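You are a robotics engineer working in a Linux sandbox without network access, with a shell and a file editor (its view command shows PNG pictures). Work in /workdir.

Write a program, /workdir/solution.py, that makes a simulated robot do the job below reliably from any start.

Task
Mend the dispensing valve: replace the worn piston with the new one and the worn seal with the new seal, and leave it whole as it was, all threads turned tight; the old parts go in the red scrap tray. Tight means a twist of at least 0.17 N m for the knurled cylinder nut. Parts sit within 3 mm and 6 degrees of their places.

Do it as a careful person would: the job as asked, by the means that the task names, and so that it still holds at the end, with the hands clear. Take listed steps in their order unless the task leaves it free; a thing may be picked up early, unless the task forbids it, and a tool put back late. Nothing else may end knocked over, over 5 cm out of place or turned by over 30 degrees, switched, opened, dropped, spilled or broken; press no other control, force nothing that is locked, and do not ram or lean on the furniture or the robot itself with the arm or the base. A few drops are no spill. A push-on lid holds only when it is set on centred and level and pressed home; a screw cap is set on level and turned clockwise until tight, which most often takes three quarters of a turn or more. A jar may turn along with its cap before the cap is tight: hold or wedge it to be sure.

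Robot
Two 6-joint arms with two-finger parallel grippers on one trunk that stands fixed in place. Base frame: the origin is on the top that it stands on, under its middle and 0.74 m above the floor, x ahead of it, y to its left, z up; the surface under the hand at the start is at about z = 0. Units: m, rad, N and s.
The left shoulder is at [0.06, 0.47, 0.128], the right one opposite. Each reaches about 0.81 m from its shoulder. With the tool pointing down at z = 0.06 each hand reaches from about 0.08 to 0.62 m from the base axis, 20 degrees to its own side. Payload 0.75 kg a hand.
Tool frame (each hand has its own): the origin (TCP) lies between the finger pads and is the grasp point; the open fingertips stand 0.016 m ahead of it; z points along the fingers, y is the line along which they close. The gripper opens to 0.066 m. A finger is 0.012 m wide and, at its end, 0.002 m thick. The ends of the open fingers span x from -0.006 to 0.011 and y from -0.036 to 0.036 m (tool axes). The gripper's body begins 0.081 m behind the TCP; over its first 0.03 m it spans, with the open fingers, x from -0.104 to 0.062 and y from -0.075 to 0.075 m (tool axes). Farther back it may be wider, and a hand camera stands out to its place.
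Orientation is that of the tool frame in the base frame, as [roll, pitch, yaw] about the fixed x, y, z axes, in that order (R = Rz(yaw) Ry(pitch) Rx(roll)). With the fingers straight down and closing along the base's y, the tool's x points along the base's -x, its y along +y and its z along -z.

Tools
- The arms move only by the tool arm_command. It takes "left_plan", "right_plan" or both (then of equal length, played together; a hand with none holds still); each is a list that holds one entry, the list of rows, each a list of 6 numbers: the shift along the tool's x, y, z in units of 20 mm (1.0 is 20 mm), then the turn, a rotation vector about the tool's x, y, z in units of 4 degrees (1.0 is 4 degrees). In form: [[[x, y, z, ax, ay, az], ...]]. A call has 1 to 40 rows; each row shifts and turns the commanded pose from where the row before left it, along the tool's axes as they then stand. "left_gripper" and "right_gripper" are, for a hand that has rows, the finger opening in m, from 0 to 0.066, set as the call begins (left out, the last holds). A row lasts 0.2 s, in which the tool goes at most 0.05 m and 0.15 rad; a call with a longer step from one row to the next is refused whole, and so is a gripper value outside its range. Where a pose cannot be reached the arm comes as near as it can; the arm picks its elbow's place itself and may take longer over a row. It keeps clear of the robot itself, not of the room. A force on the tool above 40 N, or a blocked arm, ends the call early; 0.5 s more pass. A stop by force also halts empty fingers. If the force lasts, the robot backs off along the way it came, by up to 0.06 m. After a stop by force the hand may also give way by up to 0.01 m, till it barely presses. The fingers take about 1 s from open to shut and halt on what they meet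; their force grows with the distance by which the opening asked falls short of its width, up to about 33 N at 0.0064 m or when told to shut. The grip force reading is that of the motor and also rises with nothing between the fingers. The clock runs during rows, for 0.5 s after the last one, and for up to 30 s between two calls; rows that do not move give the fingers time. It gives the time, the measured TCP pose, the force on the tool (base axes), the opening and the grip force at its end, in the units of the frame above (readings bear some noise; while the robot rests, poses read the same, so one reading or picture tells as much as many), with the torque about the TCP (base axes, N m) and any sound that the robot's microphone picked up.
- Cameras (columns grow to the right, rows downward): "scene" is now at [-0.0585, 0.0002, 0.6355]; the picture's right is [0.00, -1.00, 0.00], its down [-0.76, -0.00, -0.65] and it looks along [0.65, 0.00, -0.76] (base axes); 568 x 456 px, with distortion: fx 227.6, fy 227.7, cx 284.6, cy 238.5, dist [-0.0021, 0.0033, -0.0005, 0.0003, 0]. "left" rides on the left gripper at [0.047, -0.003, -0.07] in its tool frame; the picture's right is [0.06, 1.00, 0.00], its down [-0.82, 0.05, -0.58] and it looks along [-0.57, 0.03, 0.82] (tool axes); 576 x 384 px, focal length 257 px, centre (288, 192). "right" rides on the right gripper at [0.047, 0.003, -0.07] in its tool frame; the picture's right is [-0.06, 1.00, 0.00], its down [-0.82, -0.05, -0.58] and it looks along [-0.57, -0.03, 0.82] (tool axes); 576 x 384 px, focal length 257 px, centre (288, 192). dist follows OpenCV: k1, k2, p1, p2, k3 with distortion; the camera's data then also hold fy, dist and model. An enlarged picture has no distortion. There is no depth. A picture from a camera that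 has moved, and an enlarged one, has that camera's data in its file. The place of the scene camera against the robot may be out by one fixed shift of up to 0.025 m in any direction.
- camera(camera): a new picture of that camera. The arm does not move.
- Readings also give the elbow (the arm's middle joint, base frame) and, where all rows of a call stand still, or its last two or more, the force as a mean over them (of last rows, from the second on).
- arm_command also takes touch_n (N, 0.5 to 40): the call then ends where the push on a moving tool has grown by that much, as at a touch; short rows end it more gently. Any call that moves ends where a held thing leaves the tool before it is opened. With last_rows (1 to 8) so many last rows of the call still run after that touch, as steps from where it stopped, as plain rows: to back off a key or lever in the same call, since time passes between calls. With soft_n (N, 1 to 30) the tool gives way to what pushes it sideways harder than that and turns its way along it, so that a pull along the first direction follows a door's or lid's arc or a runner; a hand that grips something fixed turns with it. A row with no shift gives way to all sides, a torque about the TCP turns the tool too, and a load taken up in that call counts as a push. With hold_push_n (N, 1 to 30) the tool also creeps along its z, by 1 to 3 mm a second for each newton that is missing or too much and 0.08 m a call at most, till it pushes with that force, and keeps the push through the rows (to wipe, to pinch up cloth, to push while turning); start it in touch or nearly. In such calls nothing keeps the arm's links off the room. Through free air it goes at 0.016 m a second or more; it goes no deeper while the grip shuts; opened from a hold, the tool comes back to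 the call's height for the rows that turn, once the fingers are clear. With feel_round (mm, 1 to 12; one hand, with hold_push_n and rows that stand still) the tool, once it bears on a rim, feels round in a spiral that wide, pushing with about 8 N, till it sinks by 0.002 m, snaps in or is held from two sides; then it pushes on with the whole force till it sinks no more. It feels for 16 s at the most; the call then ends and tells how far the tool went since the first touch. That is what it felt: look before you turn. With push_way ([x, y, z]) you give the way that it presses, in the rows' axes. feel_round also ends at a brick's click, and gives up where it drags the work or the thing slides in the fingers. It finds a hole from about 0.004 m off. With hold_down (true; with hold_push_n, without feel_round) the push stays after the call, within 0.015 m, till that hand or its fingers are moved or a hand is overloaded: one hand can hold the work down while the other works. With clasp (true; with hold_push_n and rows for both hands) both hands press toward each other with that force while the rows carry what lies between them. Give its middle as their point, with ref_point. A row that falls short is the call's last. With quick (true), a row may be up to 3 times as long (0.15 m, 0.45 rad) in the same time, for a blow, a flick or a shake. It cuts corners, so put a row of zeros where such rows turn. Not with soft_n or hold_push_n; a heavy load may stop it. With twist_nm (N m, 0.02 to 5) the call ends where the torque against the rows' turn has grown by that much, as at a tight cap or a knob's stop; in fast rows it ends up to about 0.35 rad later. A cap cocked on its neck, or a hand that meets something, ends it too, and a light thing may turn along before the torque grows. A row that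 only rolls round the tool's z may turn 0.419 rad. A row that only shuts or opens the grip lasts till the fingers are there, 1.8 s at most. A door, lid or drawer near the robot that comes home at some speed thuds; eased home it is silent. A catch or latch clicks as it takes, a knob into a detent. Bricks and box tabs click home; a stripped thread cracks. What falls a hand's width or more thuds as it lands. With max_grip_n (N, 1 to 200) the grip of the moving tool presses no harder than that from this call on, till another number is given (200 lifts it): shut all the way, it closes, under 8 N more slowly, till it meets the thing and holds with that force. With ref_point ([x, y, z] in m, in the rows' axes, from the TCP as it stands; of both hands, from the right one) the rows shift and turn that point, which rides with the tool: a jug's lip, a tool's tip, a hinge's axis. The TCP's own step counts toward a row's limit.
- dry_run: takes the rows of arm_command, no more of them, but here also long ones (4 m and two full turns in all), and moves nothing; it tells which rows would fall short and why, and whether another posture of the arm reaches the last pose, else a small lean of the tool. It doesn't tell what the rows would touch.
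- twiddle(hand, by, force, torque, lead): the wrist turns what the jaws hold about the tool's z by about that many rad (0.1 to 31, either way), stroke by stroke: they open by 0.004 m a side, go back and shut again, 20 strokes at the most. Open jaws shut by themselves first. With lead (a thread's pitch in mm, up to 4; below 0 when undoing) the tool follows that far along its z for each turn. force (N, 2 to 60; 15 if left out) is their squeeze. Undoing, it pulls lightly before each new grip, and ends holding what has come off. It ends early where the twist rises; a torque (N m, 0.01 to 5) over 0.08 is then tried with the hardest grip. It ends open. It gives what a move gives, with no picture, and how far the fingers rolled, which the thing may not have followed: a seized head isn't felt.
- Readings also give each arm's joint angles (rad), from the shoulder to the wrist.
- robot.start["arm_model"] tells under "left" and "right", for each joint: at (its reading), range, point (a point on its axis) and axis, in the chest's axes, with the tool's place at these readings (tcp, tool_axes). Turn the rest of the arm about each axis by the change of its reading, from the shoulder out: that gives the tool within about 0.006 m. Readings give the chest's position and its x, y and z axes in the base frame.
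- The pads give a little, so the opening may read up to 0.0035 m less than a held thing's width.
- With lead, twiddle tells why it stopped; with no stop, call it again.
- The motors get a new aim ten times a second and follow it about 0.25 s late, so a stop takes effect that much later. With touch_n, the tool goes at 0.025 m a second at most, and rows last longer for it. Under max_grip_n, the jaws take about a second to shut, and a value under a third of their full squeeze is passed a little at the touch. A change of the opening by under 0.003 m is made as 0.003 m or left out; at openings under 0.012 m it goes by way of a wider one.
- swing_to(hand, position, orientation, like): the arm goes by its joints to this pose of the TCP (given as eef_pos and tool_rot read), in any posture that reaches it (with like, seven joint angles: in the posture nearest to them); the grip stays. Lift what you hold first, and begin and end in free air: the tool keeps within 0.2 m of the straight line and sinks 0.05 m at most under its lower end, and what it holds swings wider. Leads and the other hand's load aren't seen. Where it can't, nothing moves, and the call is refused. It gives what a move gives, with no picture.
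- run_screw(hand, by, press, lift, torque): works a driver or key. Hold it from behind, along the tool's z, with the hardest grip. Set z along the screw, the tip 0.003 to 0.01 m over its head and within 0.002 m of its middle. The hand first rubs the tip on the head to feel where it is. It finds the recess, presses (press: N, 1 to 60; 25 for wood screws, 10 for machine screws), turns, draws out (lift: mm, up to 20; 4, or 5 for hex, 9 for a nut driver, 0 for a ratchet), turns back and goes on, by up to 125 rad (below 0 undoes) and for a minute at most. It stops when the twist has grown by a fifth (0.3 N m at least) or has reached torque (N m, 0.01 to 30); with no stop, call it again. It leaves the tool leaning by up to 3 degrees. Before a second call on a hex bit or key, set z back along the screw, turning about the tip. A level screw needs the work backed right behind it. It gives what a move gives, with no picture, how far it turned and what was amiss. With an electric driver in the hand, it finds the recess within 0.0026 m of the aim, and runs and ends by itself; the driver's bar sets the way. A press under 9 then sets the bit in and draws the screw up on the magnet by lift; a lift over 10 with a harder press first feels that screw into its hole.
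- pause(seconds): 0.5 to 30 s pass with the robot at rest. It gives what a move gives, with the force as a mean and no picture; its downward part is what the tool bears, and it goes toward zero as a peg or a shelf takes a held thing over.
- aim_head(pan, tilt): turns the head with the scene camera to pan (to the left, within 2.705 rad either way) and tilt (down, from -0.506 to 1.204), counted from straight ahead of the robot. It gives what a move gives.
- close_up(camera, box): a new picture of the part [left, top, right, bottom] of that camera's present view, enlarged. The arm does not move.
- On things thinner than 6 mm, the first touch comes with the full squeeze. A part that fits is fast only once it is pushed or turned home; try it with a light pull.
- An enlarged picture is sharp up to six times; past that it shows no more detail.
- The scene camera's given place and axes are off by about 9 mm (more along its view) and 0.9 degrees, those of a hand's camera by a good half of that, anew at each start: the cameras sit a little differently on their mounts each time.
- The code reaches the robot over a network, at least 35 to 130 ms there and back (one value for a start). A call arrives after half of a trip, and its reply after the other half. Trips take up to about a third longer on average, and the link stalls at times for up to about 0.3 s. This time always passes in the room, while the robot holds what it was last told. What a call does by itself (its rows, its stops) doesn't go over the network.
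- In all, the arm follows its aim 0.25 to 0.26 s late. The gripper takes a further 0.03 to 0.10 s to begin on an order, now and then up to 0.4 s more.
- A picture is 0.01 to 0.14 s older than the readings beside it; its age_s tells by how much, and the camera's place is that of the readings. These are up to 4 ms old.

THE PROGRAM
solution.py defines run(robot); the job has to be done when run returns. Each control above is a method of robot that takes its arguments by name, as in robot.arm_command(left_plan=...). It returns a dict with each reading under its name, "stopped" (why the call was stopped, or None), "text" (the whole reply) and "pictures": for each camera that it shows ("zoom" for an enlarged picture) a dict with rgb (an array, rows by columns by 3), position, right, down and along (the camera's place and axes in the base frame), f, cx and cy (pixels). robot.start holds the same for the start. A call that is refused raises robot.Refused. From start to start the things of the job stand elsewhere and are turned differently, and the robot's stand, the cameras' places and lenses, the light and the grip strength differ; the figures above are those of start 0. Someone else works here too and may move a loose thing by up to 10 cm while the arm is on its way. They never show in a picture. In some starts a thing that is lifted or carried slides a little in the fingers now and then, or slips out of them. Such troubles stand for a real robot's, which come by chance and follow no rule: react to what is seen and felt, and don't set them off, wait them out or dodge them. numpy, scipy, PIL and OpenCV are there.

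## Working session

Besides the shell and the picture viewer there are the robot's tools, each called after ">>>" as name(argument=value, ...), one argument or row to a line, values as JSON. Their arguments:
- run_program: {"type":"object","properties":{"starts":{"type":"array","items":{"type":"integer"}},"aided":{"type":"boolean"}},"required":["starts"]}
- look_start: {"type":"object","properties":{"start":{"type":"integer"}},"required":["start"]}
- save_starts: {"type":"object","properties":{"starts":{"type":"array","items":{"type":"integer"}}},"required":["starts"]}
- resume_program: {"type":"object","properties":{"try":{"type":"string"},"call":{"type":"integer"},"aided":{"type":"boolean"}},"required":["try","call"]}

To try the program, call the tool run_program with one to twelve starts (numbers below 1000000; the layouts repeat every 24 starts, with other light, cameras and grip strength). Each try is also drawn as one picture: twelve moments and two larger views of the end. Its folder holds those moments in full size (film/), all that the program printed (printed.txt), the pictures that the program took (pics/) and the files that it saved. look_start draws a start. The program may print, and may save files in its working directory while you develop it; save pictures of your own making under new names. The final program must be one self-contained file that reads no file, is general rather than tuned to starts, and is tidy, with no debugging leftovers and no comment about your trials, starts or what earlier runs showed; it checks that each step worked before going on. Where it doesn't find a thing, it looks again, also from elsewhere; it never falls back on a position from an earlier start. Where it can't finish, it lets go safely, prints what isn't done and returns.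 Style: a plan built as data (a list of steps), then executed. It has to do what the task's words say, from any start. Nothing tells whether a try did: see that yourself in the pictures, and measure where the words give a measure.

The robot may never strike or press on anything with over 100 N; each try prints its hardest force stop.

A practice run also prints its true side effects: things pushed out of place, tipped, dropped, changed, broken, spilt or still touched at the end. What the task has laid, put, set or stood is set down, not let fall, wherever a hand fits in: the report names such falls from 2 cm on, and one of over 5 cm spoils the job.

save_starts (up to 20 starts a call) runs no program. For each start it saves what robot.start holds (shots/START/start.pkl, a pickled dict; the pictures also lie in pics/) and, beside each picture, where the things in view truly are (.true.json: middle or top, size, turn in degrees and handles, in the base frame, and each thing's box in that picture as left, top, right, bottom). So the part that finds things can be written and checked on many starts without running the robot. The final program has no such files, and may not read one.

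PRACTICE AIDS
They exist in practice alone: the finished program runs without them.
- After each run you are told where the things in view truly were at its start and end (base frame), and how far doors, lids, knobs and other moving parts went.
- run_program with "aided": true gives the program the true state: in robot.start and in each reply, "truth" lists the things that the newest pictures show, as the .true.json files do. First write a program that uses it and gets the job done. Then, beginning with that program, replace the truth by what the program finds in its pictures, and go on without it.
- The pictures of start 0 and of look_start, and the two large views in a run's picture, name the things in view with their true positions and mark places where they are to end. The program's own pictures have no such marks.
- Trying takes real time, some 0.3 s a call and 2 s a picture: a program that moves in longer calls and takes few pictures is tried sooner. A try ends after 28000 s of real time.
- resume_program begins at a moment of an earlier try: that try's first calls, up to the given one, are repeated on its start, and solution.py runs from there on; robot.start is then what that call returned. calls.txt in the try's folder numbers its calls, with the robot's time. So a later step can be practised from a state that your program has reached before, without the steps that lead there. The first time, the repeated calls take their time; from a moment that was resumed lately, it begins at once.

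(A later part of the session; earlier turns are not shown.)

```bash
cd /workdir/dev && ls && cat sm.sh lg.sh && ./sm.sh 037_start107 | cut -c1-170 | head -120
```

```text
arm.py
bench.py
build.py
bundle.py
cal0.pkl
cal2.pkl
cal8.pkl
ck.py
dbg.py
dims.py
e1.py
e2.py
e3.py
e4.py
e5.py
e6.py
e7.py
ed.py
find.py
geo.py
job.py
kin.py
lg.sh
model.py
old
plan.py
plot.py
poses.pkl
rec.py
see.py
sm.sh
stop.py
t1.py
t10.py
t11.py
t12.py
t13.py
t14.py
t15.py
t16.py
t17.py
t18.py
t19.py
t2.py
t20.py
t21.py
t22.py
t23.py
t24.py
t25.py
t26.py
t27.py
t28.py
t29.py
t3.py
t4.py
t4b.py
t5.py
t6.py
t7.py
t8.py
t9.py
vis.py
#!/bin/bash
# sm.sh RUN... : one-glance summary of runs
for r in "$@"; do echo "## $r: $(grep '^==' /workdir/runs/$r/log.txt | tail -1)"; awk '/^==/{s=$2} /TROUBLE|!!|NOT DONE|Error|gone:/{print "  s" s ":" $0}' /workdir/runs/$r/log.txt | sed -e 's/  */ /g' | cut -c1-${W:-130} | head -${N:-14}; done
#!/bin/bash
# lg.sh run [from-step-regex] : condensed log
awk -v s="${2:-^==}" '$0~s{on=1} on' /workdir/runs/$1/log.txt | grep -v "guess tilt" | awk '/^      \[d/{printf " %s",$1;next}{printf "\n%s",$0}END{print ""}' | sed -e 's/  */ /g' -e "s/'left_//g" -e "s/, 'sound': None, 'stopped': None//" | cut -c1-${W:-190}
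## 037_start107: == 16 take the hands clear call 624 t 1107
 s5: !! clock: 269.0 | left_eef_pos: [0.2474, 0.0195, 0.1752] | left_tool_rot: [3.138, -0.017, -1.471] | left_ft_force: [3.4, -9.4
 s5: TROUBLE the left arm was stopped: stopped in row 7 (left hand): the held thing left the tool; the commanded pose is now the m
 s5: !! clock: 291.4 | left_eef_pos: [0.2332, 0.0117, 0.1539] | left_tool_rot: [-3.14, -0.049, -2.084] | left_ft_force: [2.7, -5.0
 s5: TROUBLE the left arm was stopped: stopped in row 7 (left hand): the held thing left the tool; the commanded pose is now the m
 s6: !! clock: 359.2 | left_eef_pos: [0.2479, 0.1835, 0.2016] | left_tool_rot: [3.119, 0.333, 2.073] | left_ft_force: [-1.2, 4.5, 
 s6: TROUBLE the left arm was stopped: stopped in row 11 (left hand): the held thing left the tool; the commanded pose is now the 
 s10: !! out of step [ 6.9 -1.42 -1.38 -2.7 6.2 11.66] [ -9.01 -16.77 1.76 6.85 -9.34 -13.61]
 s10: !! out of step [ -3.26 -1.07 -3.89 5.76 -1.57 -10.4 ] [ 2.4 -13.6 -5.01 -5.5 -0.2 5.84]
 s10: !! out of step [ 1.85 -9.79 -2.18 -0.36 2.16 10.09] [ -0.21 -16.79 -4.15 1.07 -4.86 -4.32]
```

```bash
cd /workdir/dev && wc -l geo.py see.py model.py find.py kin.py arm.py bench.py plan.py job.py && cat job.py
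```

```text
   85 geo.py
  284 see.py
  148 model.py
  141 find.py
   63 kin.py
  281 arm.py
  230 bench.py
  197 plan.py
  510 job.py
 1939 total
from plan import *
# ---------------------------------------------------------------- moving and looking

def go(bench, arm, q):
    """Takes an arm to joint angles by a free way."""
    for _ in range(3):
        arm.follow(route(bench, arm, q))
        if arm.in_step and np.abs(arm.q - q).max() < 0.06:
            return
    raise Trouble("the %s arm did not get there" % arm.side)


def withdraw(bench, *arms):
    for arm in arms:
        if np.abs(arm.q - HOME).max() > 0.07:
            go(bench, arm, HOME)


def travel(bench, arm, tool):
    """Takes a hand to a pose, with the other arm out of its way."""
    withdraw(bench, bench.right if arm is bench.left else bench.left)
    q = arm.angles(tool)
    if q is None:
        raise Trouble("the %s arm cannot reach there" % arm.side)
    go(bench, arm, q)
    log("   travel t %.0f miss" % arm.last["clock"], gap(tool, arm.tool) * 1000, "q", q)  #dev


def calibrate(bench, arm):
    """Finds out where the arm's camera and hand truly are, from its fingers and from several views of the valve."""
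    side, sights = (1 if arm is bench.left else -1), 0
    mounted = arm.find_mount()
    for yaw, slant in ((-1.0, -0.5), (-0.1, -0.3), (-1.8, -0.3), (-1.2, -0.1), (-0.6, -0.7), (-1.5, -0.7)):
        tool = viewpoint(bench, arm, EZ * 0.07, side * yaw, slant, 0.16 if arm.calibrated else 0.19)
        if tool is not None:
            travel(bench, arm, tool)
            mounted = mounted or arm.find_mount()
            if mounted and bench.look(arm):
                arm.calibrated, sights = True, sights + 1
            if sights == 3:
                return


def scout(bench, thing, place):
    """Searches round a place for a loose thing with the camera of a hand."""
    for arm in sorted(bench.arms, key=lambda arm: (arm is bench.right) != (apply(inv(arm.base), place)[1] < -0.12)):
        way = place - apply(arm.base, arm.chain.points[1])
        tool = viewpoint(bench, arm, place, np.arctan2(way[1], way[0]), -0.5, 0.24)
        if arm.calibrated and tool is not None:
            arm.grip(0.066)
            travel(bench, arm, tool)
            return bench.search(arm, arm.picture(), thing)
    return False


def locate(bench, thing):
    """Makes sure where a thing is: by the head, then with the arms out of its sight, then by the hands' cameras."""
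    bench.glance()
    if thing.T is None:
        withdraw(bench, *bench.arms)
        bench.glance()
        bench.chart()
    places = [thing.last_seen, *np.array([[0.1, 0, 0], [0.05, -0.15, 0], [0.05, 0.2, 0], [-0.15, 0.1, 0], [-0.15, -0.15, 0]])]
    if thing.T is None and not any(scout(bench, thing, place) for place in places if place is not None):
        raise Trouble("the %s is nowhere to be seen" % thing.name)


def measure(bench, arm, thing, T, tilt=0.02, rises=(0,)):
    """Fits a thing, expected at T or some mm higher, in a close picture from a hand's camera; None if it is not there."""
    kind, best = thing.kind, (0.45, None)
    view, screens = arm.picture(apply(T, kind.anchor), 1.4 * kind.radius + 0.012), bench.screens(arm, thing)
    shifts = [EZ * rise * MM for rise in rises] + [view.T[:3, k] * way * MM for way in (2, -2, 4.5, -4.5) for k in (1, 0)]
    for shift in shifts:
        found, match = refine(view, kind, moved(T, shift), screens, [0.003] * 3 + [tilt] * 3)
        if match.count > 12:
            best = max(best, (match.share, found), key=first)
        if best[0] > 0.8:
            break
    log("   measure", thing.name, "share %.2f n %d" % (best[0], match.count), gap(T @ pose(kind.anchor), best[1] @ pose(kind.anchor)) * 1000 if best[1] is not None else "NONE %.2f" % match.share); keep("measure", view, [(kind.shape, found if best[1] is None else best[1])], screens)  #dev
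    return best[1]


def sight(bench, arm, thing):
    """Takes a close look at a thing near the hand, and tells whether it is about where it was expected."""
    kind, before = thing.kind, thing.T
    if thing.seated:
        bench.look(arm)
        rises = [rise for rise in range(-30, 31, 3) if -0.002 < thing.height + rise * MM < thing.entry]
        T = measure(bench, arm, thing, thing.T, rises=sorted({0, *rises}, key=abs))
        thing.seated = T is not None and np.linalg.norm((T - thing.seat)[:2, 3]) < 0.004
        if thing.seated:
            thing.T = moved(before, (T - before)[:3, 3] * [0, 0, 1])
            return True
    else:
        view, known = arm.picture(thing.middle, 2 * kind.radius + 0.02), bench.screens(arm, thing)
        sure, T = identify(view, kind, known, thing.middle, bench.floor_under(thing), 0.003, before)
        log("   sight", thing.name, "sure %.2f" % sure, gap(thing.T, T)[:3] * 1000 if sure else ""); keep("sight", view, [(thing.kind.shape, T)] if sure else [], known)  #dev
        if sure > 0.5:
            bench.note(thing, T)
            change = gap(before @ pose(kind.anchor), thing.T @ pose(kind.anchor))
            return np.linalg.norm(change[:3]) < 0.015 and np.linalg.norm(change[3:]) < 0.3
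    bench.search(arm, arm.picture(), thing)
    return False


# ---------------------------------------------------------------- taking and putting

def gripped(arm, thing, grasp):
    return -0.004 < arm.width - thing.kind.span(grasp) < 0.003


def close_on(arm, thing):
    arm.grip(0)
    if not gripped(arm, thing, inv(thing.T) @ arm.tool):
        raise Trouble("the fingers have missed the %s" % thing.name)


def check_hold(bench, arm, thing):
    """Makes sure that the thing is in the fingers, and measures how it sits there."""
    T = measure(bench, arm, thing, thing.pose, 0.08) if gripped(arm, thing, thing.grasp) else None
    if T is None:
        raise Trouble("the %s is not held as it should be" % thing.name)
    thing.grasp = inv(T) @ arm.tool


def seated_grasp(bench, thing):
    grasp = direct(bench, thing, [thing.seat], True)
    if grasp is None:
        raise Trouble("the %s cannot be got at" % thing.name)
    return grasp


def reach_for(bench, arm, thing, grasp):
    """Brings the open fingers round a thing."""
    arm.grip(clear_of(thing.kind.span(grasp)))
    travel(bench, arm, backed(thing.T @ grasp))
    if not sight(bench, arm, thing):
        raise Trouble("the %s is not where it was" % thing.name)
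    arm.move(thing.T @ grasp)
    if thing.seated:
        bench.look(arm)
    else:
        T = measure(bench, arm, thing, thing.T)
        if T is None:
            raise Trouble("the %s is not between the fingers" % thing.name)
        thing.T = T
    arm.settle(thing.T @ grasp, 0.0012)


def take(bench, arm, thing, grasp):
    """Grips a thing and lifts it clear."""
    reach_for(bench, arm, thing, grasp)
    close_on(arm, thing)
    if thing.seated and thing.kind is NUT:
        unscrew(bench, arm, thing)
    thing.arm, thing.grasp, thing.planned, thing.seated = arm, grasp, grasp, False
    lift(arm, thing)
    check_hold(bench, arm, thing)


def lift(arm, thing):
    start, by = arm.tool, rise(thing.pose)
    arm.move(moved(start, EZ * by), pace=0.006, free=False)
    if arm.tool[2, 3] - start[2, 3] < by / 3:
        raise Trouble("the %s does not come away" % thing.name)


def release(arm, thing, T):
    """Opens the fingers and draws them off a thing that is then at T."""
    thing.arm, thing.T = None, T
    arm.grip(clear_of(thing.kind.span(inv(T) @ arm.tool)))
    arm.move(backed(arm.tool), pace=0.008)


def hover(bench, arm, thing, places):
    """Carries the held thing to over the handiest of some places, and gives that place."""
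    slid = np.any(np.abs(gap(thing.planned, thing.grasp)) > np.repeat([0.003, 0.08], 3))
    _, place = stance(arm, thing, places, thing.grasp if slid else thing.planned, bench.cloud(thing))
    if place is None:
        raise Trouble("there is no room to put the %s" % thing.name)
    travel(bench, arm, moved(place @ thing.grasp, EZ * rise(place)))
    return place


def set_down(bench, arm, thing, places, tray=None):
    """Sets the held thing down on the mat, or in the tray."""
    place = hover(bench, arm, thing, places)
    if tray and not bench.stays(arm, arm.picture(), tray):
        raise Trouble("the tray is not where it was")
    check_hold(bench, arm, thing)
    arm.move(moved(place @ thing.grasp, -0.002 * EZ), pace=0.005, free=False)
    release(arm, thing, moved(thing.kind.settled(place), (thing.middle - apply(place, thing.kind.anchor)) * [1, 1, 0]))
    sight(bench, arm, thing)


def fetch(bench, thing, places):
    """Takes a thing into the left hand, held so that it can be put at one of its places; by way of the mat if need be."""
    for _ in range(5):
        locate(bench, thing)
        way = direct(bench, thing, places(bench, thing), thing.seated or places is seat_places)
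        if way is not None:
            return take(bench, bench.left, thing, way)
        way = None if thing.seated else relay(bench, thing) or relay(bench, thing, anyhow=True)
        if way is None:
            if not thing.seated:
                scout(bench, thing, thing.middle)
            break
        arm, grasp, rest = way
        take(bench, arm, thing, grasp)
        set_down(bench, arm, thing, rest)
    raise Trouble("the %s cannot be got at" % thing.name)


def empty_hands(bench):
    """After a mishap, leaves what is still held at a safe place and draws the hands back."""
    for arm in bench.arms:
        thing = bench.held_by(arm)
        if thing and not gripped(arm, thing, thing.grasp):
            if thing.over_seat(0.015):
                thing.arm, thing.T, thing.seated = None, thing.seat, True
            else:
                thing.lost()
        elif thing and thing.over_seat(0.004) and thing.height < 0.012:
            thing.seated = True
            return release(arm, thing, moved(thing.seat, EZ * thing.height))
        elif thing:
            if thing.over_seat(0.02):
                arm.move(moved(arm.tool, EZ * rise(thing.pose)), pace=0.006, free=False)
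            T = measure(bench, arm, thing, thing.pose, 0.3, (0, -6, -12))
            thing.grasp = thing.grasp if T is None else inv(T) @ arm.tool
            return set_down(bench, arm, thing, parking_places(bench, thing, any_way=True))
        if room(arm.tool, arm.width, bench.cloud()) < 0.015:
            arm.grip(np.clip(arm.width + 0.01, 0.034, 0.066))
            arm.move(backed(arm.tool))


# ---------------------------------------------------------------- fitting

def insert(bench, arm, thing):
    """Lowers the held thing into the mouth of its seat and gives that seat as found.

    Where it seems caught, it is set on the rim on purpose to learn the rim's height, and then tried round the middle.
    """
    seat, rim = hover(bench, arm, thing, seat_places(bench, thing)), thing.entry
    for attempt, (x, y) in enumerate([(0, 0), (0, 0), (4.5, 0), (0, 0), (1.5, 0), (-1.5, 0), (0, 1.5), (0, -1.5)]):
        mouth = seat @ pose([x * MM, y * MM, thing.entry])
        arm.move(moved(mouth @ thing.grasp, EZ * 0.006))
        if attempt < 2:
            bench.look(arm)
            check_hold(bench, arm, thing)
        arm.settle(moved(mouth @ thing.grasp, EZ * 0.005), 0.002)
        foot = inv(thing.grasp)[:3, 3]
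        arm.trim(foot, mouth[:3, 3])
        arm.sink(foot, thing.height - thing.entry + 0.006)
        log("   sunk to", (thing.pose[:3, 3] - seat[:3, 3]) * 1000, "rim %.1f" % (rim * 1000), "tilt", thing.pose[:2, 2] * 1000)  #dev
        if x > 3:
            rim = max(rim, thing.height)
        elif thing.height < rim - 0.0015:
            return moved(seat, (thing.pose - seat)[:3, 3] * [0.5, 0.5, 0])
    raise Trouble("the %s does not go in" % thing.name)


def push(arm, home, stride, most):
    """Lowers the tool to a pose in short moves, pushing harder, up to the most, whenever it makes little headway."""
    force, left = 0, gap(home, arm.tool)
    while left[2] > 0.001 and force <= most and np.linalg.norm(left[:2]) < 0.007:
        before, step = left[2], min(0.004 if force else stride, left[2] + 0.001)
        arm.move(moved(home, EZ * (before - step)), pace=0.003, force=-force * EZ)
        left = gap(home, arm.tool)
        log("   pushed with", force, left[:3] * 1000)  #dev
        force += 7 * (before - left[2] < step / 2)


def put_in(bench, arm, thing):
    """Brings the held thing as far into its seat as the grip will push it, and lets go of it."""
    seat = insert(bench, arm, thing)
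    push(arm, seat @ thing.grasp, max(thing.entry / 6, 0.005), 21)
    if thing.height > 0.85 * thing.entry or not thing.over_seat(0.007):
        raise Trouble("the %s is stuck above its seat" % thing.name)
    thing.seated = True
    release(arm, thing, moved(thing.seat, EZ * max(thing.height, 0)))


def press(bench, arm, thing):
    """Presses a thing that stands in its seat home, with the fingertips on its top; a stop by force is no harm here."""
    tips = pose(EZ * thing.kind.height, down(-np.pi / 2)) @ pose(-np.array([3.4, 0, 16]) * MM)
    _, T = stance(arm, thing, thing.kind.alike(thing.T), tips, bench.cloud(thing))
    if T is None:
        raise Trouble("there is no room to press the %s home" % thing.name)
    home = moved(T @ tips, -EZ * thing.height)
    travel(bench, arm, backed(T @ tips))
    arm.grip(0.012 if thing.kind is SEAL else 0.004)
    arm.move(moved(T @ tips, EZ * 0.006))
    bench.look(arm)
    arm.settle(moved(T @ tips, EZ * 0.004), 0.0015)
    with suppress(Trouble):
        if thing.height > 0.002:
            push(arm, home, 0.006, 28)
        arm.move(home, pace=0.003, force=-21 * EZ)
    thing.T = thing.seat
    log("   pressed to", (arm.tool - home)[:3, 3] * 1000)  #dev
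    arm.move(backed(T @ tips), pace=0.008, free=False)
    arm.grip(clear_of(thing.kind.width))


# ---------------------------------------------------------------- the nuts

PITCH = 0.001
STROKE = 2.85
TIGHT = 0.19


def regrip(bench, arm, nut, to):
    """Lets go of a nut on its stud, turns the wrist back and centres the open fingers on the nut again."""
    arm.grip(nut.kind.width + 0.01)
    arm.roll(to)
    T = measure(bench, arm, nut, nut.T, 0.01)
    if T is None or np.linalg.norm((T - nut.seat)[:2, 3]) > 0.004:
        raise Trouble("the %s is not on its stud" % nut.name)
    nut.T = moved(nut.T, (T - nut.T)[:3, 3] * [0, 0, 0.5])
    level = pose(apply(nut.T, nut.kind.grasp(0)[:3, 3]), swing(arm.tool[:3, 2], -EZ) @ arm.tool[:3, :3])
    arm.settle(level, 0.0012)


def turn(arm, nut, to, sink=0.0):
    start = arm.q[5]
    arm.roll(to, sink=sink)
    nut.T = moved(nut.T, EZ * max(PITCH * (arm.q[5] - start) / (2 * np.pi), -nut.height))


def unscrew(bench, arm, nut):
    """Undoes the gripped nut stroke by stroke, until a light pull lifts it."""
    for _ in range(16):
        turn(arm, nut, STROKE)
        if nut.height > 0.0055:
            before = arm.tool
            arm.move(moved(before, EZ * 0.009), pace=0.003, free=False)
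            log("   stroke: height %.1f pulled %.1f" % (nut.height * 1000, (arm.tool - before)[2, 3] * 1000))  #dev
            if arm.tool[2, 3] - before[2, 3] > 0.0056:
                return
        regrip(bench, arm, nut, -STROKE)
        close_on(arm, nut)
    raise Trouble("the %s does not come off" % nut.name)


def run_down(bench, arm, nut):
    """Turns the gripped nut, which has just been set on its stud, in quick strokes to well short of its seat."""
    for _ in range(int((nut.height - 0.0012) / (PITCH * STROKE / np.pi))):
        turn(arm, nut, -STROKE, 0.003)
        log("   run down: height %.1f twist %.3f" % (nut.height * 1000, arm.twist))  #dev
        regrip(bench, arm, nut, STROKE)
        close_on(arm, nut)


def wind(arm, nut):
    """Turns the gripped nut on in steps, short ones where it resists; gives the twist that it has borne in one stroke."""
    twists = np.zeros(8)
    while np.sum(twists[-8:] > 0.16) < 5 and twists[-2:].min() < 0.3:
        stiff = twists[-3:].max() > 0.09
        astray = np.linalg.norm((arm.tool - nut.seat)[:2, 3]) > 0.004 or arm.width < nut.kind.width - 0.0012
        if astray or arm.aim[5] < (-3.0 if stiff else -2.5):
            break
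        turn(arm, nut, arm.aim[5] - (0.04 if stiff else 0.2))
        twists = np.r_[twists, arm.twist]
    log("   wound to q6 %.2f h %.1f w %.4f g %.0f off %.1f" % (arm.q[5], nut.height * 1000, arm.width, arm.last[arm.side + "_gripper_force"], np.linalg.norm((arm.tool - nut.seat)[:2, 3]) * 1000), len(twists) - 8, twists[-12:], "max %.2f" % twists.max())  #dev
    return np.sort(twists)[-3:].mean()


def tighten(bench, arm, nut):
    for _ in range(10):
        if wind(arm, nut) > TIGHT and nut.height < 0.002:
            return
        regrip(bench, arm, nut, STROKE)
        close_on(arm, nut)
    raise Trouble("the %s does not get tight" % nut.name)


# ---------------------------------------------------------------- the steps; each tells whether its aim is reached

def survey(bench, _):
    for arm in bench.arms:
        withdraw(bench, arm)
    for pan, tilt in ((0.15, 1.05), (-0.1, 0.95), (0.4, 0.95)):
        bench.head.turn(pan, tilt)
        valve = bench.find_valve(bench.head, bench.head.picture(), np.array([0.3, 0.05, 0]), 0.3)
        if valve is not None:
            bench.head.fix = inv(valve)
            for arm in bench.arms:
                arm.valve = pose(valve[:3, 3] * [1, 1, 0], rot(EZ * rotvec(valve)[2]))
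            bench.glance()
            bench.chart()
            return True
    raise Trouble("the valve is nowhere to be seen")


def get_ready(bench, _):
    for arm in (bench.right, bench.left):
        if not arm.calibrated:
            calibrate(bench, arm)
    return bench.left.calibrated


def find(bench, thing):
    locate(bench, thing)
    return True


def take_off(bench, thing):
    if thing.seated:
        fetch(bench, thing, parking_places)
        set_down(bench, bench.left, thing, parking_places(bench, thing))
    locate(bench, thing)
    return True


def scrap(bench, thing):
    locate(bench, bench.things["tray"])
    locate(bench, thing)
    if not bench.scrapped(thing):
        fetch(bench, thing, tray_places)
        set_down(bench, bench.left, thing, tray_places(bench, thing), bench.things["tray"])
    return bench.scrapped(thing)


def fit_on(bench, thing):
    arm = bench.left
    if thing.seated:
        travel(bench, arm, backed(thing.T @ seated_grasp(bench, thing)))
    else:
        fetch(bench, thing, seat_places)
        put_in(bench, arm, thing)
    if not sight(bench, arm, thing):
        return False
    if thing.kind is SEAL or (thing.height > 0.002 and thing.kind is not SPRING):
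        press(bench, arm, thing)
        sight(bench, arm, thing)
    if thing.seated and thing.kind is CYLINDER:
        withdraw(bench, arm)
        if not bench.port_shows():
            thing.T = spun(thing.seat, np.pi)
    if thing.seated and np.all(np.abs(gap(thing.T, thing.seat)) < [0.002] * 3 + [0.1] * 3):
        return True
    take_off(bench, thing)
    return False


def fasten(bench, nut):
    arm = bench.left
    if nut.seated:
        reach_for(bench, arm, nut, seated_grasp(bench, nut))
        close_on(arm, nut)
    else:
        fetch(bench, nut, seat_places)
        insert(bench, arm, nut)
        nut.T, nut.arm, nut.seated = moved(nut.seat, EZ * nut.height), None, True
        run_down(bench, arm, nut)
    tighten(bench, arm, nut)
    release(arm, nut, nut.seat)
    return sight(bench, arm, nut) and abs(nut.height) < 0.002


def stand_back(bench, _):
    empty_hands(bench)
    withdraw(bench, *bench.arms)
    return True


PLAN = [
    ("look over the bench", survey, None),
    ("find out where the hands truly are", get_ready, None),
    ("find the new seal", find, "new seal"),
    ("find the new piston", find, "new piston"),
    ("take off the left nut", take_off, "left nut"),
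    ("take off the right nut", take_off, "right nut"),
    ("take off the cylinder", take_off, "cylinder"),
    ("take off the spring", take_off, "spring"),
    ("put the worn piston in the tray", scrap, "worn piston"),
    ("put the worn seal in the tray", scrap, "worn seal"),
    ("fit the new seal", fit_on, "new seal"),
    ("fit the new piston", fit_on, "new piston"),
    ("fit the spring", fit_on, "spring"),
    ("fit the cylinder", fit_on, "cylinder"),
    ("screw the right nut tight", fasten, "right nut"),
    ("screw the left nut tight", fasten, "left nut"),
    ("take the hands clear", stand_back, None),
]


def carry_out(bench, step, name):
    """Tries a step until its aim is reached, emptying the hands after each mishap; tells whether it was."""
    for attempt in range(6):
        try:
            if attempt:
                empty_hands(bench)
            if step(bench, bench.things.get(name)):
                return True
        except (Trouble, bench.robot.Refused) as trouble:
            print("Trouble: %s." % trouble)
            log("  TROUBLE", trouble, "| call", bench.robot.number()); bench.robot.troubled()  #dev
    return False


def run(robot):
    bench = Bench(robot)
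    for number, (words, step, name) in enumerate(PLAN):
        if not carry_out(bench, step, name):
            carry_out(bench, stand_back, None)
            print("Not done: %s." % "; ".join(words for words, _, _ in PLAN[number:-1]))
            return
    print("The valve is mended.")
```

```bash
cd /workdir/dev && cat bench.py
```

```text
from arm import *
# ---------------------------------------------------------------- the bench and what is where on it

def on_plate(point):
    return abs(point[0]) < 0.039 and abs(point[1]) < 0.065


class Thing:
    """One thing: its pose T in the valve's frame if that is known, or the arm that holds it and that arm's grasp.

    A part of the valve has a seat, and meets it so much higher as its entry says.
    """

    def __init__(self, name, kind, seat=None, entry=0, seated=False):
        self.name, self.kind, self.entry, self.seated = name, kind, entry * MM, seated
        self.seat = None if seat is None else pose(np.array(seat) * MM)
        self.T = self.seat if seated else None
        self.arm = self.grasp = self.planned = self.last_seen = None

    @property
    def pose(self):
        return self.arm.tool @ inv(self.grasp) if self.arm else self.T

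    @property
    def middle(self):
        return apply(self.pose, self.kind.anchor)

    @property
    def height(self):
        """How far it is above its seat."""
        return self.pose[2, 3] - self.seat[2, 3]

    def over_seat(self, within):
        return np.linalg.norm((self.pose - self.seat)[:2, 3]) < within

    def lost(self):
        self.last_seen = self.last_seen if self.pose is None else self.middle * [1, 1, 0]
        self.T, self.arm, self.seated = None, None, False

    def seen_at(self, T):
        """Takes a new pose, turned about its own axis so as to be most like the old one."""
        if self.T is not None:
            turn = inv(T) @ self.T
            turn = np.arctan2(turn[1, 0] - turn[0, 1], turn[0, 0] + turn[1, 1])
            T = spun(T, self.kind.step * round(turn / self.kind.step))
        self.T = T


class Head:
    """The scene camera; fix takes the poses that it gives into the valve's frame."""

    def __init__(self, robot):
        self.robot, self.mat, self.fix, self.whole = robot, mat_tint(robot.start["pictures"]["scene"]), np.eye(4), None

    def turn(self, pan, tilt):
        self.robot.aim_head(pan=pan, tilt=tilt)
        self.picture()

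    def picture(self, at=None, radius=0.0):
        if at is None:
            picture = self.whole = self.robot.camera(camera="scene")["pictures"]["scene"]
        else:
            box = View(self.whole).box(apply(inv(self.fix), at), radius)
            picture = self.robot.close_up(camera="scene", box=box)["pictures"]["zoom"]
        view = View(picture, mat=self.mat)
        view.T = self.fix @ view.T
        return view


class Bench:
    """The robot and the things round it."""

    def __init__(self, robot):
        self.robot, self.head = robot, Head(robot)
        self.left, self.right = self.arms = Arm(robot, "left"), Arm(robot, "right")
        self.things = {thing.name: thing for thing in (
            Thing("left nut", NUT, (0, STUD, 124), 9.3, True), Thing("right nut", NUT, (0, -STUD, 124), 9.3, True),
            Thing("cylinder", CYLINDER, (0, 0, 72), 61, True), Thing("spring", SPRING, (0, 0, 98), 10, True),
            Thing("worn piston", WORN_PISTON, (0, 0, 50), 34, True), Thing("worn seal", WORN_SEAL, (0, 0, 62), 10, True),
            Thing("tray", TRAY), Thing("holder", HOLDER),
            Thing("new piston", PISTON, (0, 0, 50), 34), Thing("new seal", SEAL, (0, 0, 62), 10))}
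        self.clutter, self.bare = np.zeros((0, 3)), np.zeros((0, 3))

    def held_by(self, arm):
        return next((thing for thing in self.things.values() if thing.arm is arm), None)

    def valve(self, but=None):
        """The solids of the valve as far as it is put together, with their poses."""
        parts = [thing for thing in self.things.values() if thing.seated and thing is not but]
        if self.things["cylinder"].seated:
            parts = [thing for thing in parts if thing.kind in (CYLINDER, NUT)]
        return [(STAND, np.eye(4))] + [(thing.kind.shape, thing.T) for thing in parts]

    def ledge(self):
        """The height of the valve's top face, on which a fallen thing may come to rest."""
        return 0.124 if self.things["cylinder"].seated else 0.072

    def floor_under(self, thing):
        """The height of what a loose thing lies on: the mat, the tray, the valve's plate or its top."""
        return self.ledge() if thing.middle[2] > 0.07 else 0.0065 * on_plate(thing.middle) + 0.004 * self.scrapped(thing)

    def loose(self, but=None):
        return [(thing.kind.shape, thing.pose) for thing in self.things.values()
                if not thing.seated and thing is not but and thing.pose is not None]

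    def screens(self, camera, but=None):
        """All that may hide something from a camera."""
        robot = [camera.fingers] if camera in self.arms else self.left.body() + self.right.body()
        return self.valve(but) + self.loose(but) + robot

    def cloud(self, but=None):
        """Points on all that the hand has to keep clear of."""
        solids = self.valve(but) + self.loose(but) + [(MAST, self.left.base)]
        return np.vstack([apply(T, shape.skin) for shape, T in solids] + [self.clutter])

    def find_valve(self, camera, view, near, reach):
        """The valve's pose in the frame of a view, found by its blue cylinder, or None."""
        lift, T = pose(self.things["cylinder"].seat[:3, 3]), view.T
        view.T = inv(lift) @ T
        best = (0.5, None)
        for point in candidates(view, CYLINDER, [], near, reach)[:3]:
            close = camera.picture(apply(lift, point), 0.11)
            seen = close.T
            for _, guess in guesses(view, CYLINDER, [], point)[:6]:
                close.T = inv(guess) @ seen
                match = register(close, self.valve(), [camera.fingers] if camera in self.arms else [], 0.01,
                                 (0.03, 0.05 if camera in self.arms else 0.016), (6, 5, 4, 3, 2, 1.5, 1, 0.7))
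                log("  valve? share %.2f n %d" % (match.share, match.count), guess[:3, 3] * 1000, "yaw %.2f" % rotvec(guess)[2], match.numbers * 1000)  #dev
                if match.share > best[0]:
                    best = match.share, seen @ inv(close.T)
                    keep("valve", close, self.valve())  #dev
                if best[0] > 0.65:
                    break
            if best[1] is not None:
                break
        view.T = T
        return best[1]

    def look(self, arm):
        """Corrects where the arm thinks its hand is, by the valve in its camera's picture."""
        view = arm.picture()
        before = view.T  #dev
        if not arm.calibrated:
            valve = self.find_valve(arm, view, np.zeros(3), 0.1)
            if valve is None:
                return False
            view.T = inv(valve) @ view.T
        match = register(view, self.valve(), self.loose() + [arm.fingers])
        log("   look share %.2f n %d" % (match.share, match.count), gap(before @ inv(arm.mount), view.T @ inv(arm.mount)) * 1000); keep("look", view, self.valve(), self.loose() + [arm.fingers])  #dev
        good = match.share > 0.5 and match.count > 40
        if good:
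            arm.learn(view.T, match.information)
        return good

    def seek(self, camera, view, thing, near, reach, floor=0.0):
        """Searches a view for a loose thing that lies at the height of a floor, with a closer look at each likely patch."""
        known, best = self.screens(camera, thing), (0.46, None)
        for point in candidates(view, thing.kind, known, near, reach, floor)[:5]:
            close = camera.picture(point, 2 * thing.kind.radius + 0.02)
            rise = 0.003 if camera in self.arms else 0.0003
            sure, T = identify(close, thing.kind, known, point, max(floor, 0.0065 * on_plate(point)), rise)
            sure -= 0.12 * on_plate(point)
            log("   seek", thing.name, point * 1000, "sure %.2f" % sure); keep("seek", close, [(thing.kind.shape, T)] if sure else [], known)  #dev
            best = max(best, (sure, T), key=first)
            if best[0] > 0.6:
                break
        if best[1] is not None:
            self.note(thing, best[1])
        return best[1] is not None

    def search(self, camera, view, thing):
        """Seeks a loose thing round where it was, on top of the valve, and all over the bench; tells whether it shows."""
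        before = thing.last_seen if thing.T is None else thing.middle
        areas = [] if before is None else [(before, 0.16), (np.zeros(3), 0.04, self.ledge())][:1 + (thing.kind.radius < 0.02)]
        if not any(self.seek(camera, view, thing, *area) for area in areas + [((0, -0.03, 0), 0.3 + 2.5 * thing.kind.radius + 0.03)]):
            thing.lost()
        return thing.T is not None

    def note(self, thing, T):
        """Takes in where a loose thing was seen; what is in the tray goes with it."""
        if thing.kind is TRAY and thing.T is not None:
            for part in filter(self.scrapped, list(self.things.values())):
                part.T = moved(part.T, (T - thing.T)[:3, 3])
        thing.seen_at(T)
        self.clutter = self.clutter[np.linalg.norm((self.clutter - thing.middle)[:, :2], axis=1) > 1.5 * thing.kind.radius + 0.01]

    def stays(self, camera, view, thing):
        """Whether a view leaves it open, or shows, that a loose thing is where it was."""
        known = self.screens(camera, thing)
        if thing.kind is not TRAY:
            colour, judged = colour_score(view, thing.kind, thing.T, known)
            return judged < 0.5 or colour > -0.2
        chart = Chart(view, known, thing.middle, 0.16, 0.003)
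        outline = chart.shadow([(TRAY.shape, thing.T)])
        amiss = (chart.red & ~chart.widen(outline, 0.006)) | (chart.mat & ~chart.widen(~outline, 0.006))
        log("   tray amiss %.0f of %.0f" % (np.sum(amiss & ~chart.hidden) * 9, np.sum(outline & ~chart.hidden) * 9))  #dev
        return np.sum(amiss & ~chart.hidden) * chart.cell ** 2 < 0.0006

    def glance(self):
        """Checks with the head that the loose things are where they were, and searches for those that are not."""
        view = self.head.picture(np.array([0, 0.02, 0]), 0.33)
        keep("glance", view, self.loose(), self.valve())  #dev
        for thing in self.things.values():
            if thing.seated or thing.arm or self.scrapped(thing):
                continue
            if thing.T is None or not self.stays(self.head, view, thing):
                if thing.T is not None: log("   gone:", thing.name)  #dev
                self.search(self.head, view, thing)

    def port_shows(self):
        """Whether the head sees the cylinder's port on the side that faces the robot."""
        port = apply(self.things["cylinder"].seat, PORT)
        view = self.head.picture(port, 0.04)
        keep("port", view, self.valve())  #dev
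        return (tints(view.colours(view.project([[port]])))[0, 0] - view.mat)[1] < CYLINDER.tint[1] / 2

    def scrapped(self, thing):
        tray = self.things["tray"]
        if thing.kind not in (WORN_PISTON, WORN_SEAL) or thing.T is None or thing.arm or tray.T is None:
            return False
        return bool(np.all(np.abs(apply(inv(tray.T), thing.middle)) < [0.06, 0.045, 0.05]))

    def chart(self):
        """Notes with the head where the mat is bare and what else stands on it."""
        view = self.head.picture()
        known = self.screens(self.head)
        chart = Chart(view, known, (0.1, 0, 0), 0.6, 0.005)
        chart.other *= ~chart.shadow(known, 0.012)
        self.clutter = clutter(chart)
        self.bare = chart.points[::4, ::4][~chart.widen(~chart.mat | chart.hidden, 0.04)[::4, ::4]]
```

```bash
cd /workdir/dev && W=150 ./lg.sh 037_start107 '^== 5' | awk '/^== 7/{exit} {print}' | grep -v travel | head -90; W=150 ./lg.sh 037_start107 '^== 13' | awk '/^== 14/{exit} {print}' | grep -v travel| head -50; ls ../runs/037_start107/*port*
```

```text
== 5 take off the right nut call 97 t 164 [d032]
 tray amiss 0 of 2133
 look share 0.80 n 162 [-0.25 0.09 0.17 -0.02 -1.04 -1.32] [d033]
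 measure right nut share 0.89 n 318 [-0.12 -0.01 0.07 13.19 15.97 0.05] [d034]
 move t 174 miss [-0.93 -1.24 -1.84 2.06 1.69 -4.9 ] w 0.0346 F [-1.5, 2.5, 0.8]
 look share 0.83 n 191 [ 0.34 0.23 -0.24 1.04 0.75 4.08] [d035]
 move t 176 miss [ 0.68 0.47 -1.9 -2.27 -2.3 5.43] w 0.0346 F [-1.3, 2.6, -2.1]
 move t 178 miss [-0.38 0.13 0.52 4.41 1.26 1.03] w 0.0346 F [-0.2, -1.3, 1.8]
 measure right nut share 0.91 n 318 [-0.24 0.3 0.42 -4.25 4.24 -0. ] [d036]
 measure right nut share 0.89 n 319 [-0.14 0.23 0.45 -4.85 6.89 -0. ] [d037]
 measure right nut share 0.91 n 317 [-0.05 0.15 0.08 -4.42 6.02 -0. ] [d038]
 measure right nut share 0.94 n 317 [-0.09 0.2 0.28 -3.53 6.14 -0. ] [d039]
 measure right nut share 0.93 n 317 [-0.08 0.38 -0.09 -4.39 3.09 0. ] [d040]
 move t 236 miss [ 0.03 1.02 -4.37 6.74 2.68 1.53] w 0.0205 F [-2.5, 9.1, -15.2]
 stroke: height 5.6 pulled 4.6
 measure right nut share 0.90 n 314 [-0.09 0.3 -0.34 -5.13 2.77 -0. ] [d041]
 move t 243 miss [-0.76 0.02 -0.57 1.84 1.93 0.83] w 0.0304 F [3.0, -6.3, 1.5]
 move t 250 miss [-0.38 0.81 -4.29 5.87 2.66 -0.91] w 0.0205 F [1.1, -1.6, -4.5]
 stroke: height 6.4 pulled 4.7
 measure right nut share 0.92 n 318 [-0.13 0.03 0.32 -4.53 3.52 0. ] [d042]
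 move t 258 miss [ 1.02 -0.82 1.6 -4.64 -2.02 0.61] w 0.0304 F [1.4, -3.1, 1.5]
 move t 259 miss [ 0.03 0.11 -0.45 0.1 1.49 0.38] w 0.0304 F [-0.8, 1.2, -0.5]
 move t 267 miss [-0.2 0.94 -2.06 4.47 1.9 1.27] w 0.0205 F [-0.1, 0.1, -3.7]
 stroke: height 7.4 pulled 6.9
 !! clock: 269.0 | left_eef_pos: [0.2474, 0.0195, 0.1752] | left_tool_rot: [3.138, -0.017, -1.471] | left_ft_force: [3.4, -9.4, 4.4] | left_ft_torque:
 TROUBLE the left arm was stopped: stopped in row 7 (left hand): the held thing left the tool; the commanded pose is now the measured one | call 150 [
 tray amiss 0 of 19395
 look share 0.57 n 171 [ -0.22 2.23 0.56 -10.23 -1.8 -4.8 ] [d044]
 measure right nut share 0.89 n 335 [-0.13 1.78 6.17 16.16 6.04 -0.04] [d045]
 move t 282 miss [ 1.08 1.5 -0.8 4.41 1.02 2.29] w 0.0349 F [-0.6, 1.1, 0.1]
 look share 0.77 n 191 [ 0.13 -1.79 -0.51 3.25 0.47 0.81] [d046]
 move t 284 miss [-0.38 -1.13 -2.33 2.89 3.56 -2.73] w 0.0349 F [2.1, -3.7, -1.0]
 move t 286 miss [ 0.44 0.9 -4.71 7.11 0.04 3.66] w 0.0349 F [6.7, -14.5, 3.5]
 move t 288 miss [-0.56 0.84 1.16 -2.41 1.81 -1.53] w 0.0349 F [-2.0, 5.7, -5.2]
 !! clock: 291.4 | left_eef_pos: [0.2332, 0.0117, 0.1539] | left_tool_rot: [-3.14, -0.049, -2.084] | left_ft_force: [2.7, -5.0, 2.1] | left_ft_torque:
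 TROUBLE the left arm was stopped: stopped in row 7 (left hand): the held thing left the tool; the commanded pose is now the measured one | call 163
 move t 296 miss [ 2.3 1.01 -3.45 11.05 4.82 2.16] w 0.0339 F [0.3, -0.7, 0.4] [d047]
 tray amiss 0 of 19395
 look share 0.79 n 163 [-0.29 -0.18 0.15 0.56 -0.13 -0.79] [d048]
 measure right nut share 0.89 n 317 [-0.16 0.05 0.07 18.22 4.29 -0.01] [d049]
 move t 306 miss [-0.75 0.13 -3.13 4.86 0.96 0.55] w 0.0339 F [5.3, -12.8, 2.6]
 look share 0.85 n 192 [ 0.39 0.2 -0.12 1.18 0.6 3.18] [d050]
 move t 309 miss [-0.13 -0.95 1.79 -0.93 1.17 2.44] w 0.0339 F [0.2, -1.2, -2.0]
 move t 310 miss [ 0.89 0.16 -0.98 -0.55 1.71 1.9 ] w 0.0339 F [3.2, -8.0, 0.6]
 move t 316 miss [-1.06 1.23 -0.05 1.11 2.54 0.47] w 0.0205 F [-2.0, 5.3, -5.7]
 stroke: height 6.7 pulled 9.0
 move t 319 miss [ 0.08 0.76 0.28 1.07 0.28 -0.53] w 0.0205 F [1.6, -3.4, -1.9]
 measure right nut share 0.96 n 234 [-0.58 0.65 0.84 0.02 4.76 0. ] [d051]
 measure right nut share 0.94 n 226 [-0.09 0.23 -1.37 1.52 4.89 -0.02] [d052]
 move t 333 miss [ 0.9 -0.96 1.46 -0.33 -1.54 0.16] w 0.0202 F [3.9, -1.7, 7.0]
 move t 337 miss [ 0.36 0.03 -1.91 3.09 -1.93 -0.99] w 0.0342 F [2.2, 0.0, -3.2]
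 sight right nut sure 1.12 [ 0.07 0.49 -0.29] [d053] [d054]
 tray amiss 0 of 19395
== 6 take off the cylinder call 188 t 337 [d055]
 tray amiss 0 of 19395
 look share 0.81 n 193 [-0.16 0.11 0.18 -0.93 -0.34 -1.64] [d056]
 measure cylinder share 0.89 n 215 [ 0.05 0.06 0.08 2.37 -4.26 0.66] [d057]
 move t 347 miss [ 1.83 -0.23 0.95 -2.45 0.71 2.93] w 0.0614 F [0.1, -1.3, 1.2]
 look share 0.88 n 266 [ 0.11 0.17 0.15 -1.26 0.15 1.38] [d058]
 move t 349 miss [ 0.41 -0.48 0.71 -2.15 -1.12 3.07] w 0.0614 F [2.6, -4.5, 1.6]
 move t 355 miss [-0.1 0.72 -9.47 16.21 5.94 -1.11] w 0.0477 F [0.5, -2.7, -5.7]
 measure cylinder share 0.95 n 215 [ -0.06 0.62 -0.2 -12.54 0.74 -0.51] [d059]
 !! clock: 359.2 | left_eef_pos: [0.2479, 0.1835, 0.2016] | left_tool_rot: [3.119, 0.333, 2.073] | left_ft_force: [-1.2, 4.5, -4.2] | left_ft_torque: 
 TROUBLE the left arm was stopped: stopped in row 11 (left hand): the held thing left the tool; the commanded pose is now the measured one | call 200 
 seek cylinder [132.06 76.75 25. ] sure 0.99 [d061]
 tray amiss 0 of 19188

== 13 fit the cylinder call 385 t 731 [d127]
 tray amiss 0 of 16425
 sight cylinder sure 1.25 [-1.18 0.1 0.12] [d128]
 move t 740 miss [ 0.73 0.94 -0.27 -1.6 -1.77 0.3 ] w 0.0614 F [4.1, -3.4, 1.6]
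 measure cylinder share 0.95 n 260 [-0. -0.56 0.14 0.5 1.53 -0.28] [d129]
 move t 742 miss [-0.81 0.45 -0.79 1.6 3.37 -3.37] w 0.0614 F [-6.3, 7.1, -1.6]
 move t 746 miss [-1.69 1.09 -9.62 17.35 11.67 0.62] w 0.0477 F [5.7, -6.0, -5.5]
 measure cylinder share 0.94 n 223 [-0.32 -0.47 0.58 -2.14 -1.17 3.86] [d130]
 move t 752 miss [ 0.41 -0.87 -2.4 3.49 0.01 1.46] w 0.0477 F [0.7, -3.4, -3.8]
 look share 0.77 n 43 [ 0.14 0.88 -0.85 -3.36 -0.4 -0.1 ] [d131]
 measure cylinder share 0.95 n 220 [ 0.02 -0.04 -0.03 -0.82 -1.4 -0.56] [d132]
 trimmed in 0 [-0.36 -0.08]
 sunk to [ 0.91 -0.19 55.57] rim 61.0 tilt [ 6.81 -12.58]
 move t 760 miss [-0.12 0.13 -2.64 5.96 4.2 -3.53] w 0.0477 F [6.0, -13.7, -2.0]
 pushed with 0 [-0.12 0.13 42.74]
 move t 764 miss [-0.15 0.38 1.66 0.14 -0.02 -2.92] w 0.0477 F [3.4, -9.2, -1.8]
 pushed with 0 [-0.15 0.38 34.24]
 move t 769 miss [-0.31 0.06 -0.74 0.16 1.46 -2.91] w 0.0477 F [-0.7, -0.8, 3.1]
 pushed with 0 [-0.31 0.06 23.33]
 move t 774 miss [-0.33 0.27 0.54 -2.47 2.87 -2.17] w 0.0477 F [-0.1, -1.3, 0.5]
 pushed with 0 [-0.33 0.27 13.71]
 move t 779 miss [-0.54 -0.01 0.68 -4.03 2.69 -2.37] w 0.0477 F [0.0, -0.9, -0.1]
 pushed with 0 [-0.54 -0.01 4.22]
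 move t 783 miss [-0.57 0.08 1.12 -5.26 2.11 -3.37] w 0.0477 F [-0.5, -0.8, 4.6]
 pushed with 0 [-0.57 0.08 0.12]
 move t 787 miss [ 0.72 -0.69 1.46 -5.1 -3.92 -0.56] w 0.0618 F [3.6, -7.7, -0.1]
 look share 0.78 n 188 [-0.05 -0.4 -0.28 -3.9 -2.12 4.33] [d133]
 measure cylinder share 0.91 n 212 [ 0.01 0.14 -0.05 2.36 -4.33 -0.9 ] [d134] [d135]
../runs/037_start107/d135_port.jpg
```

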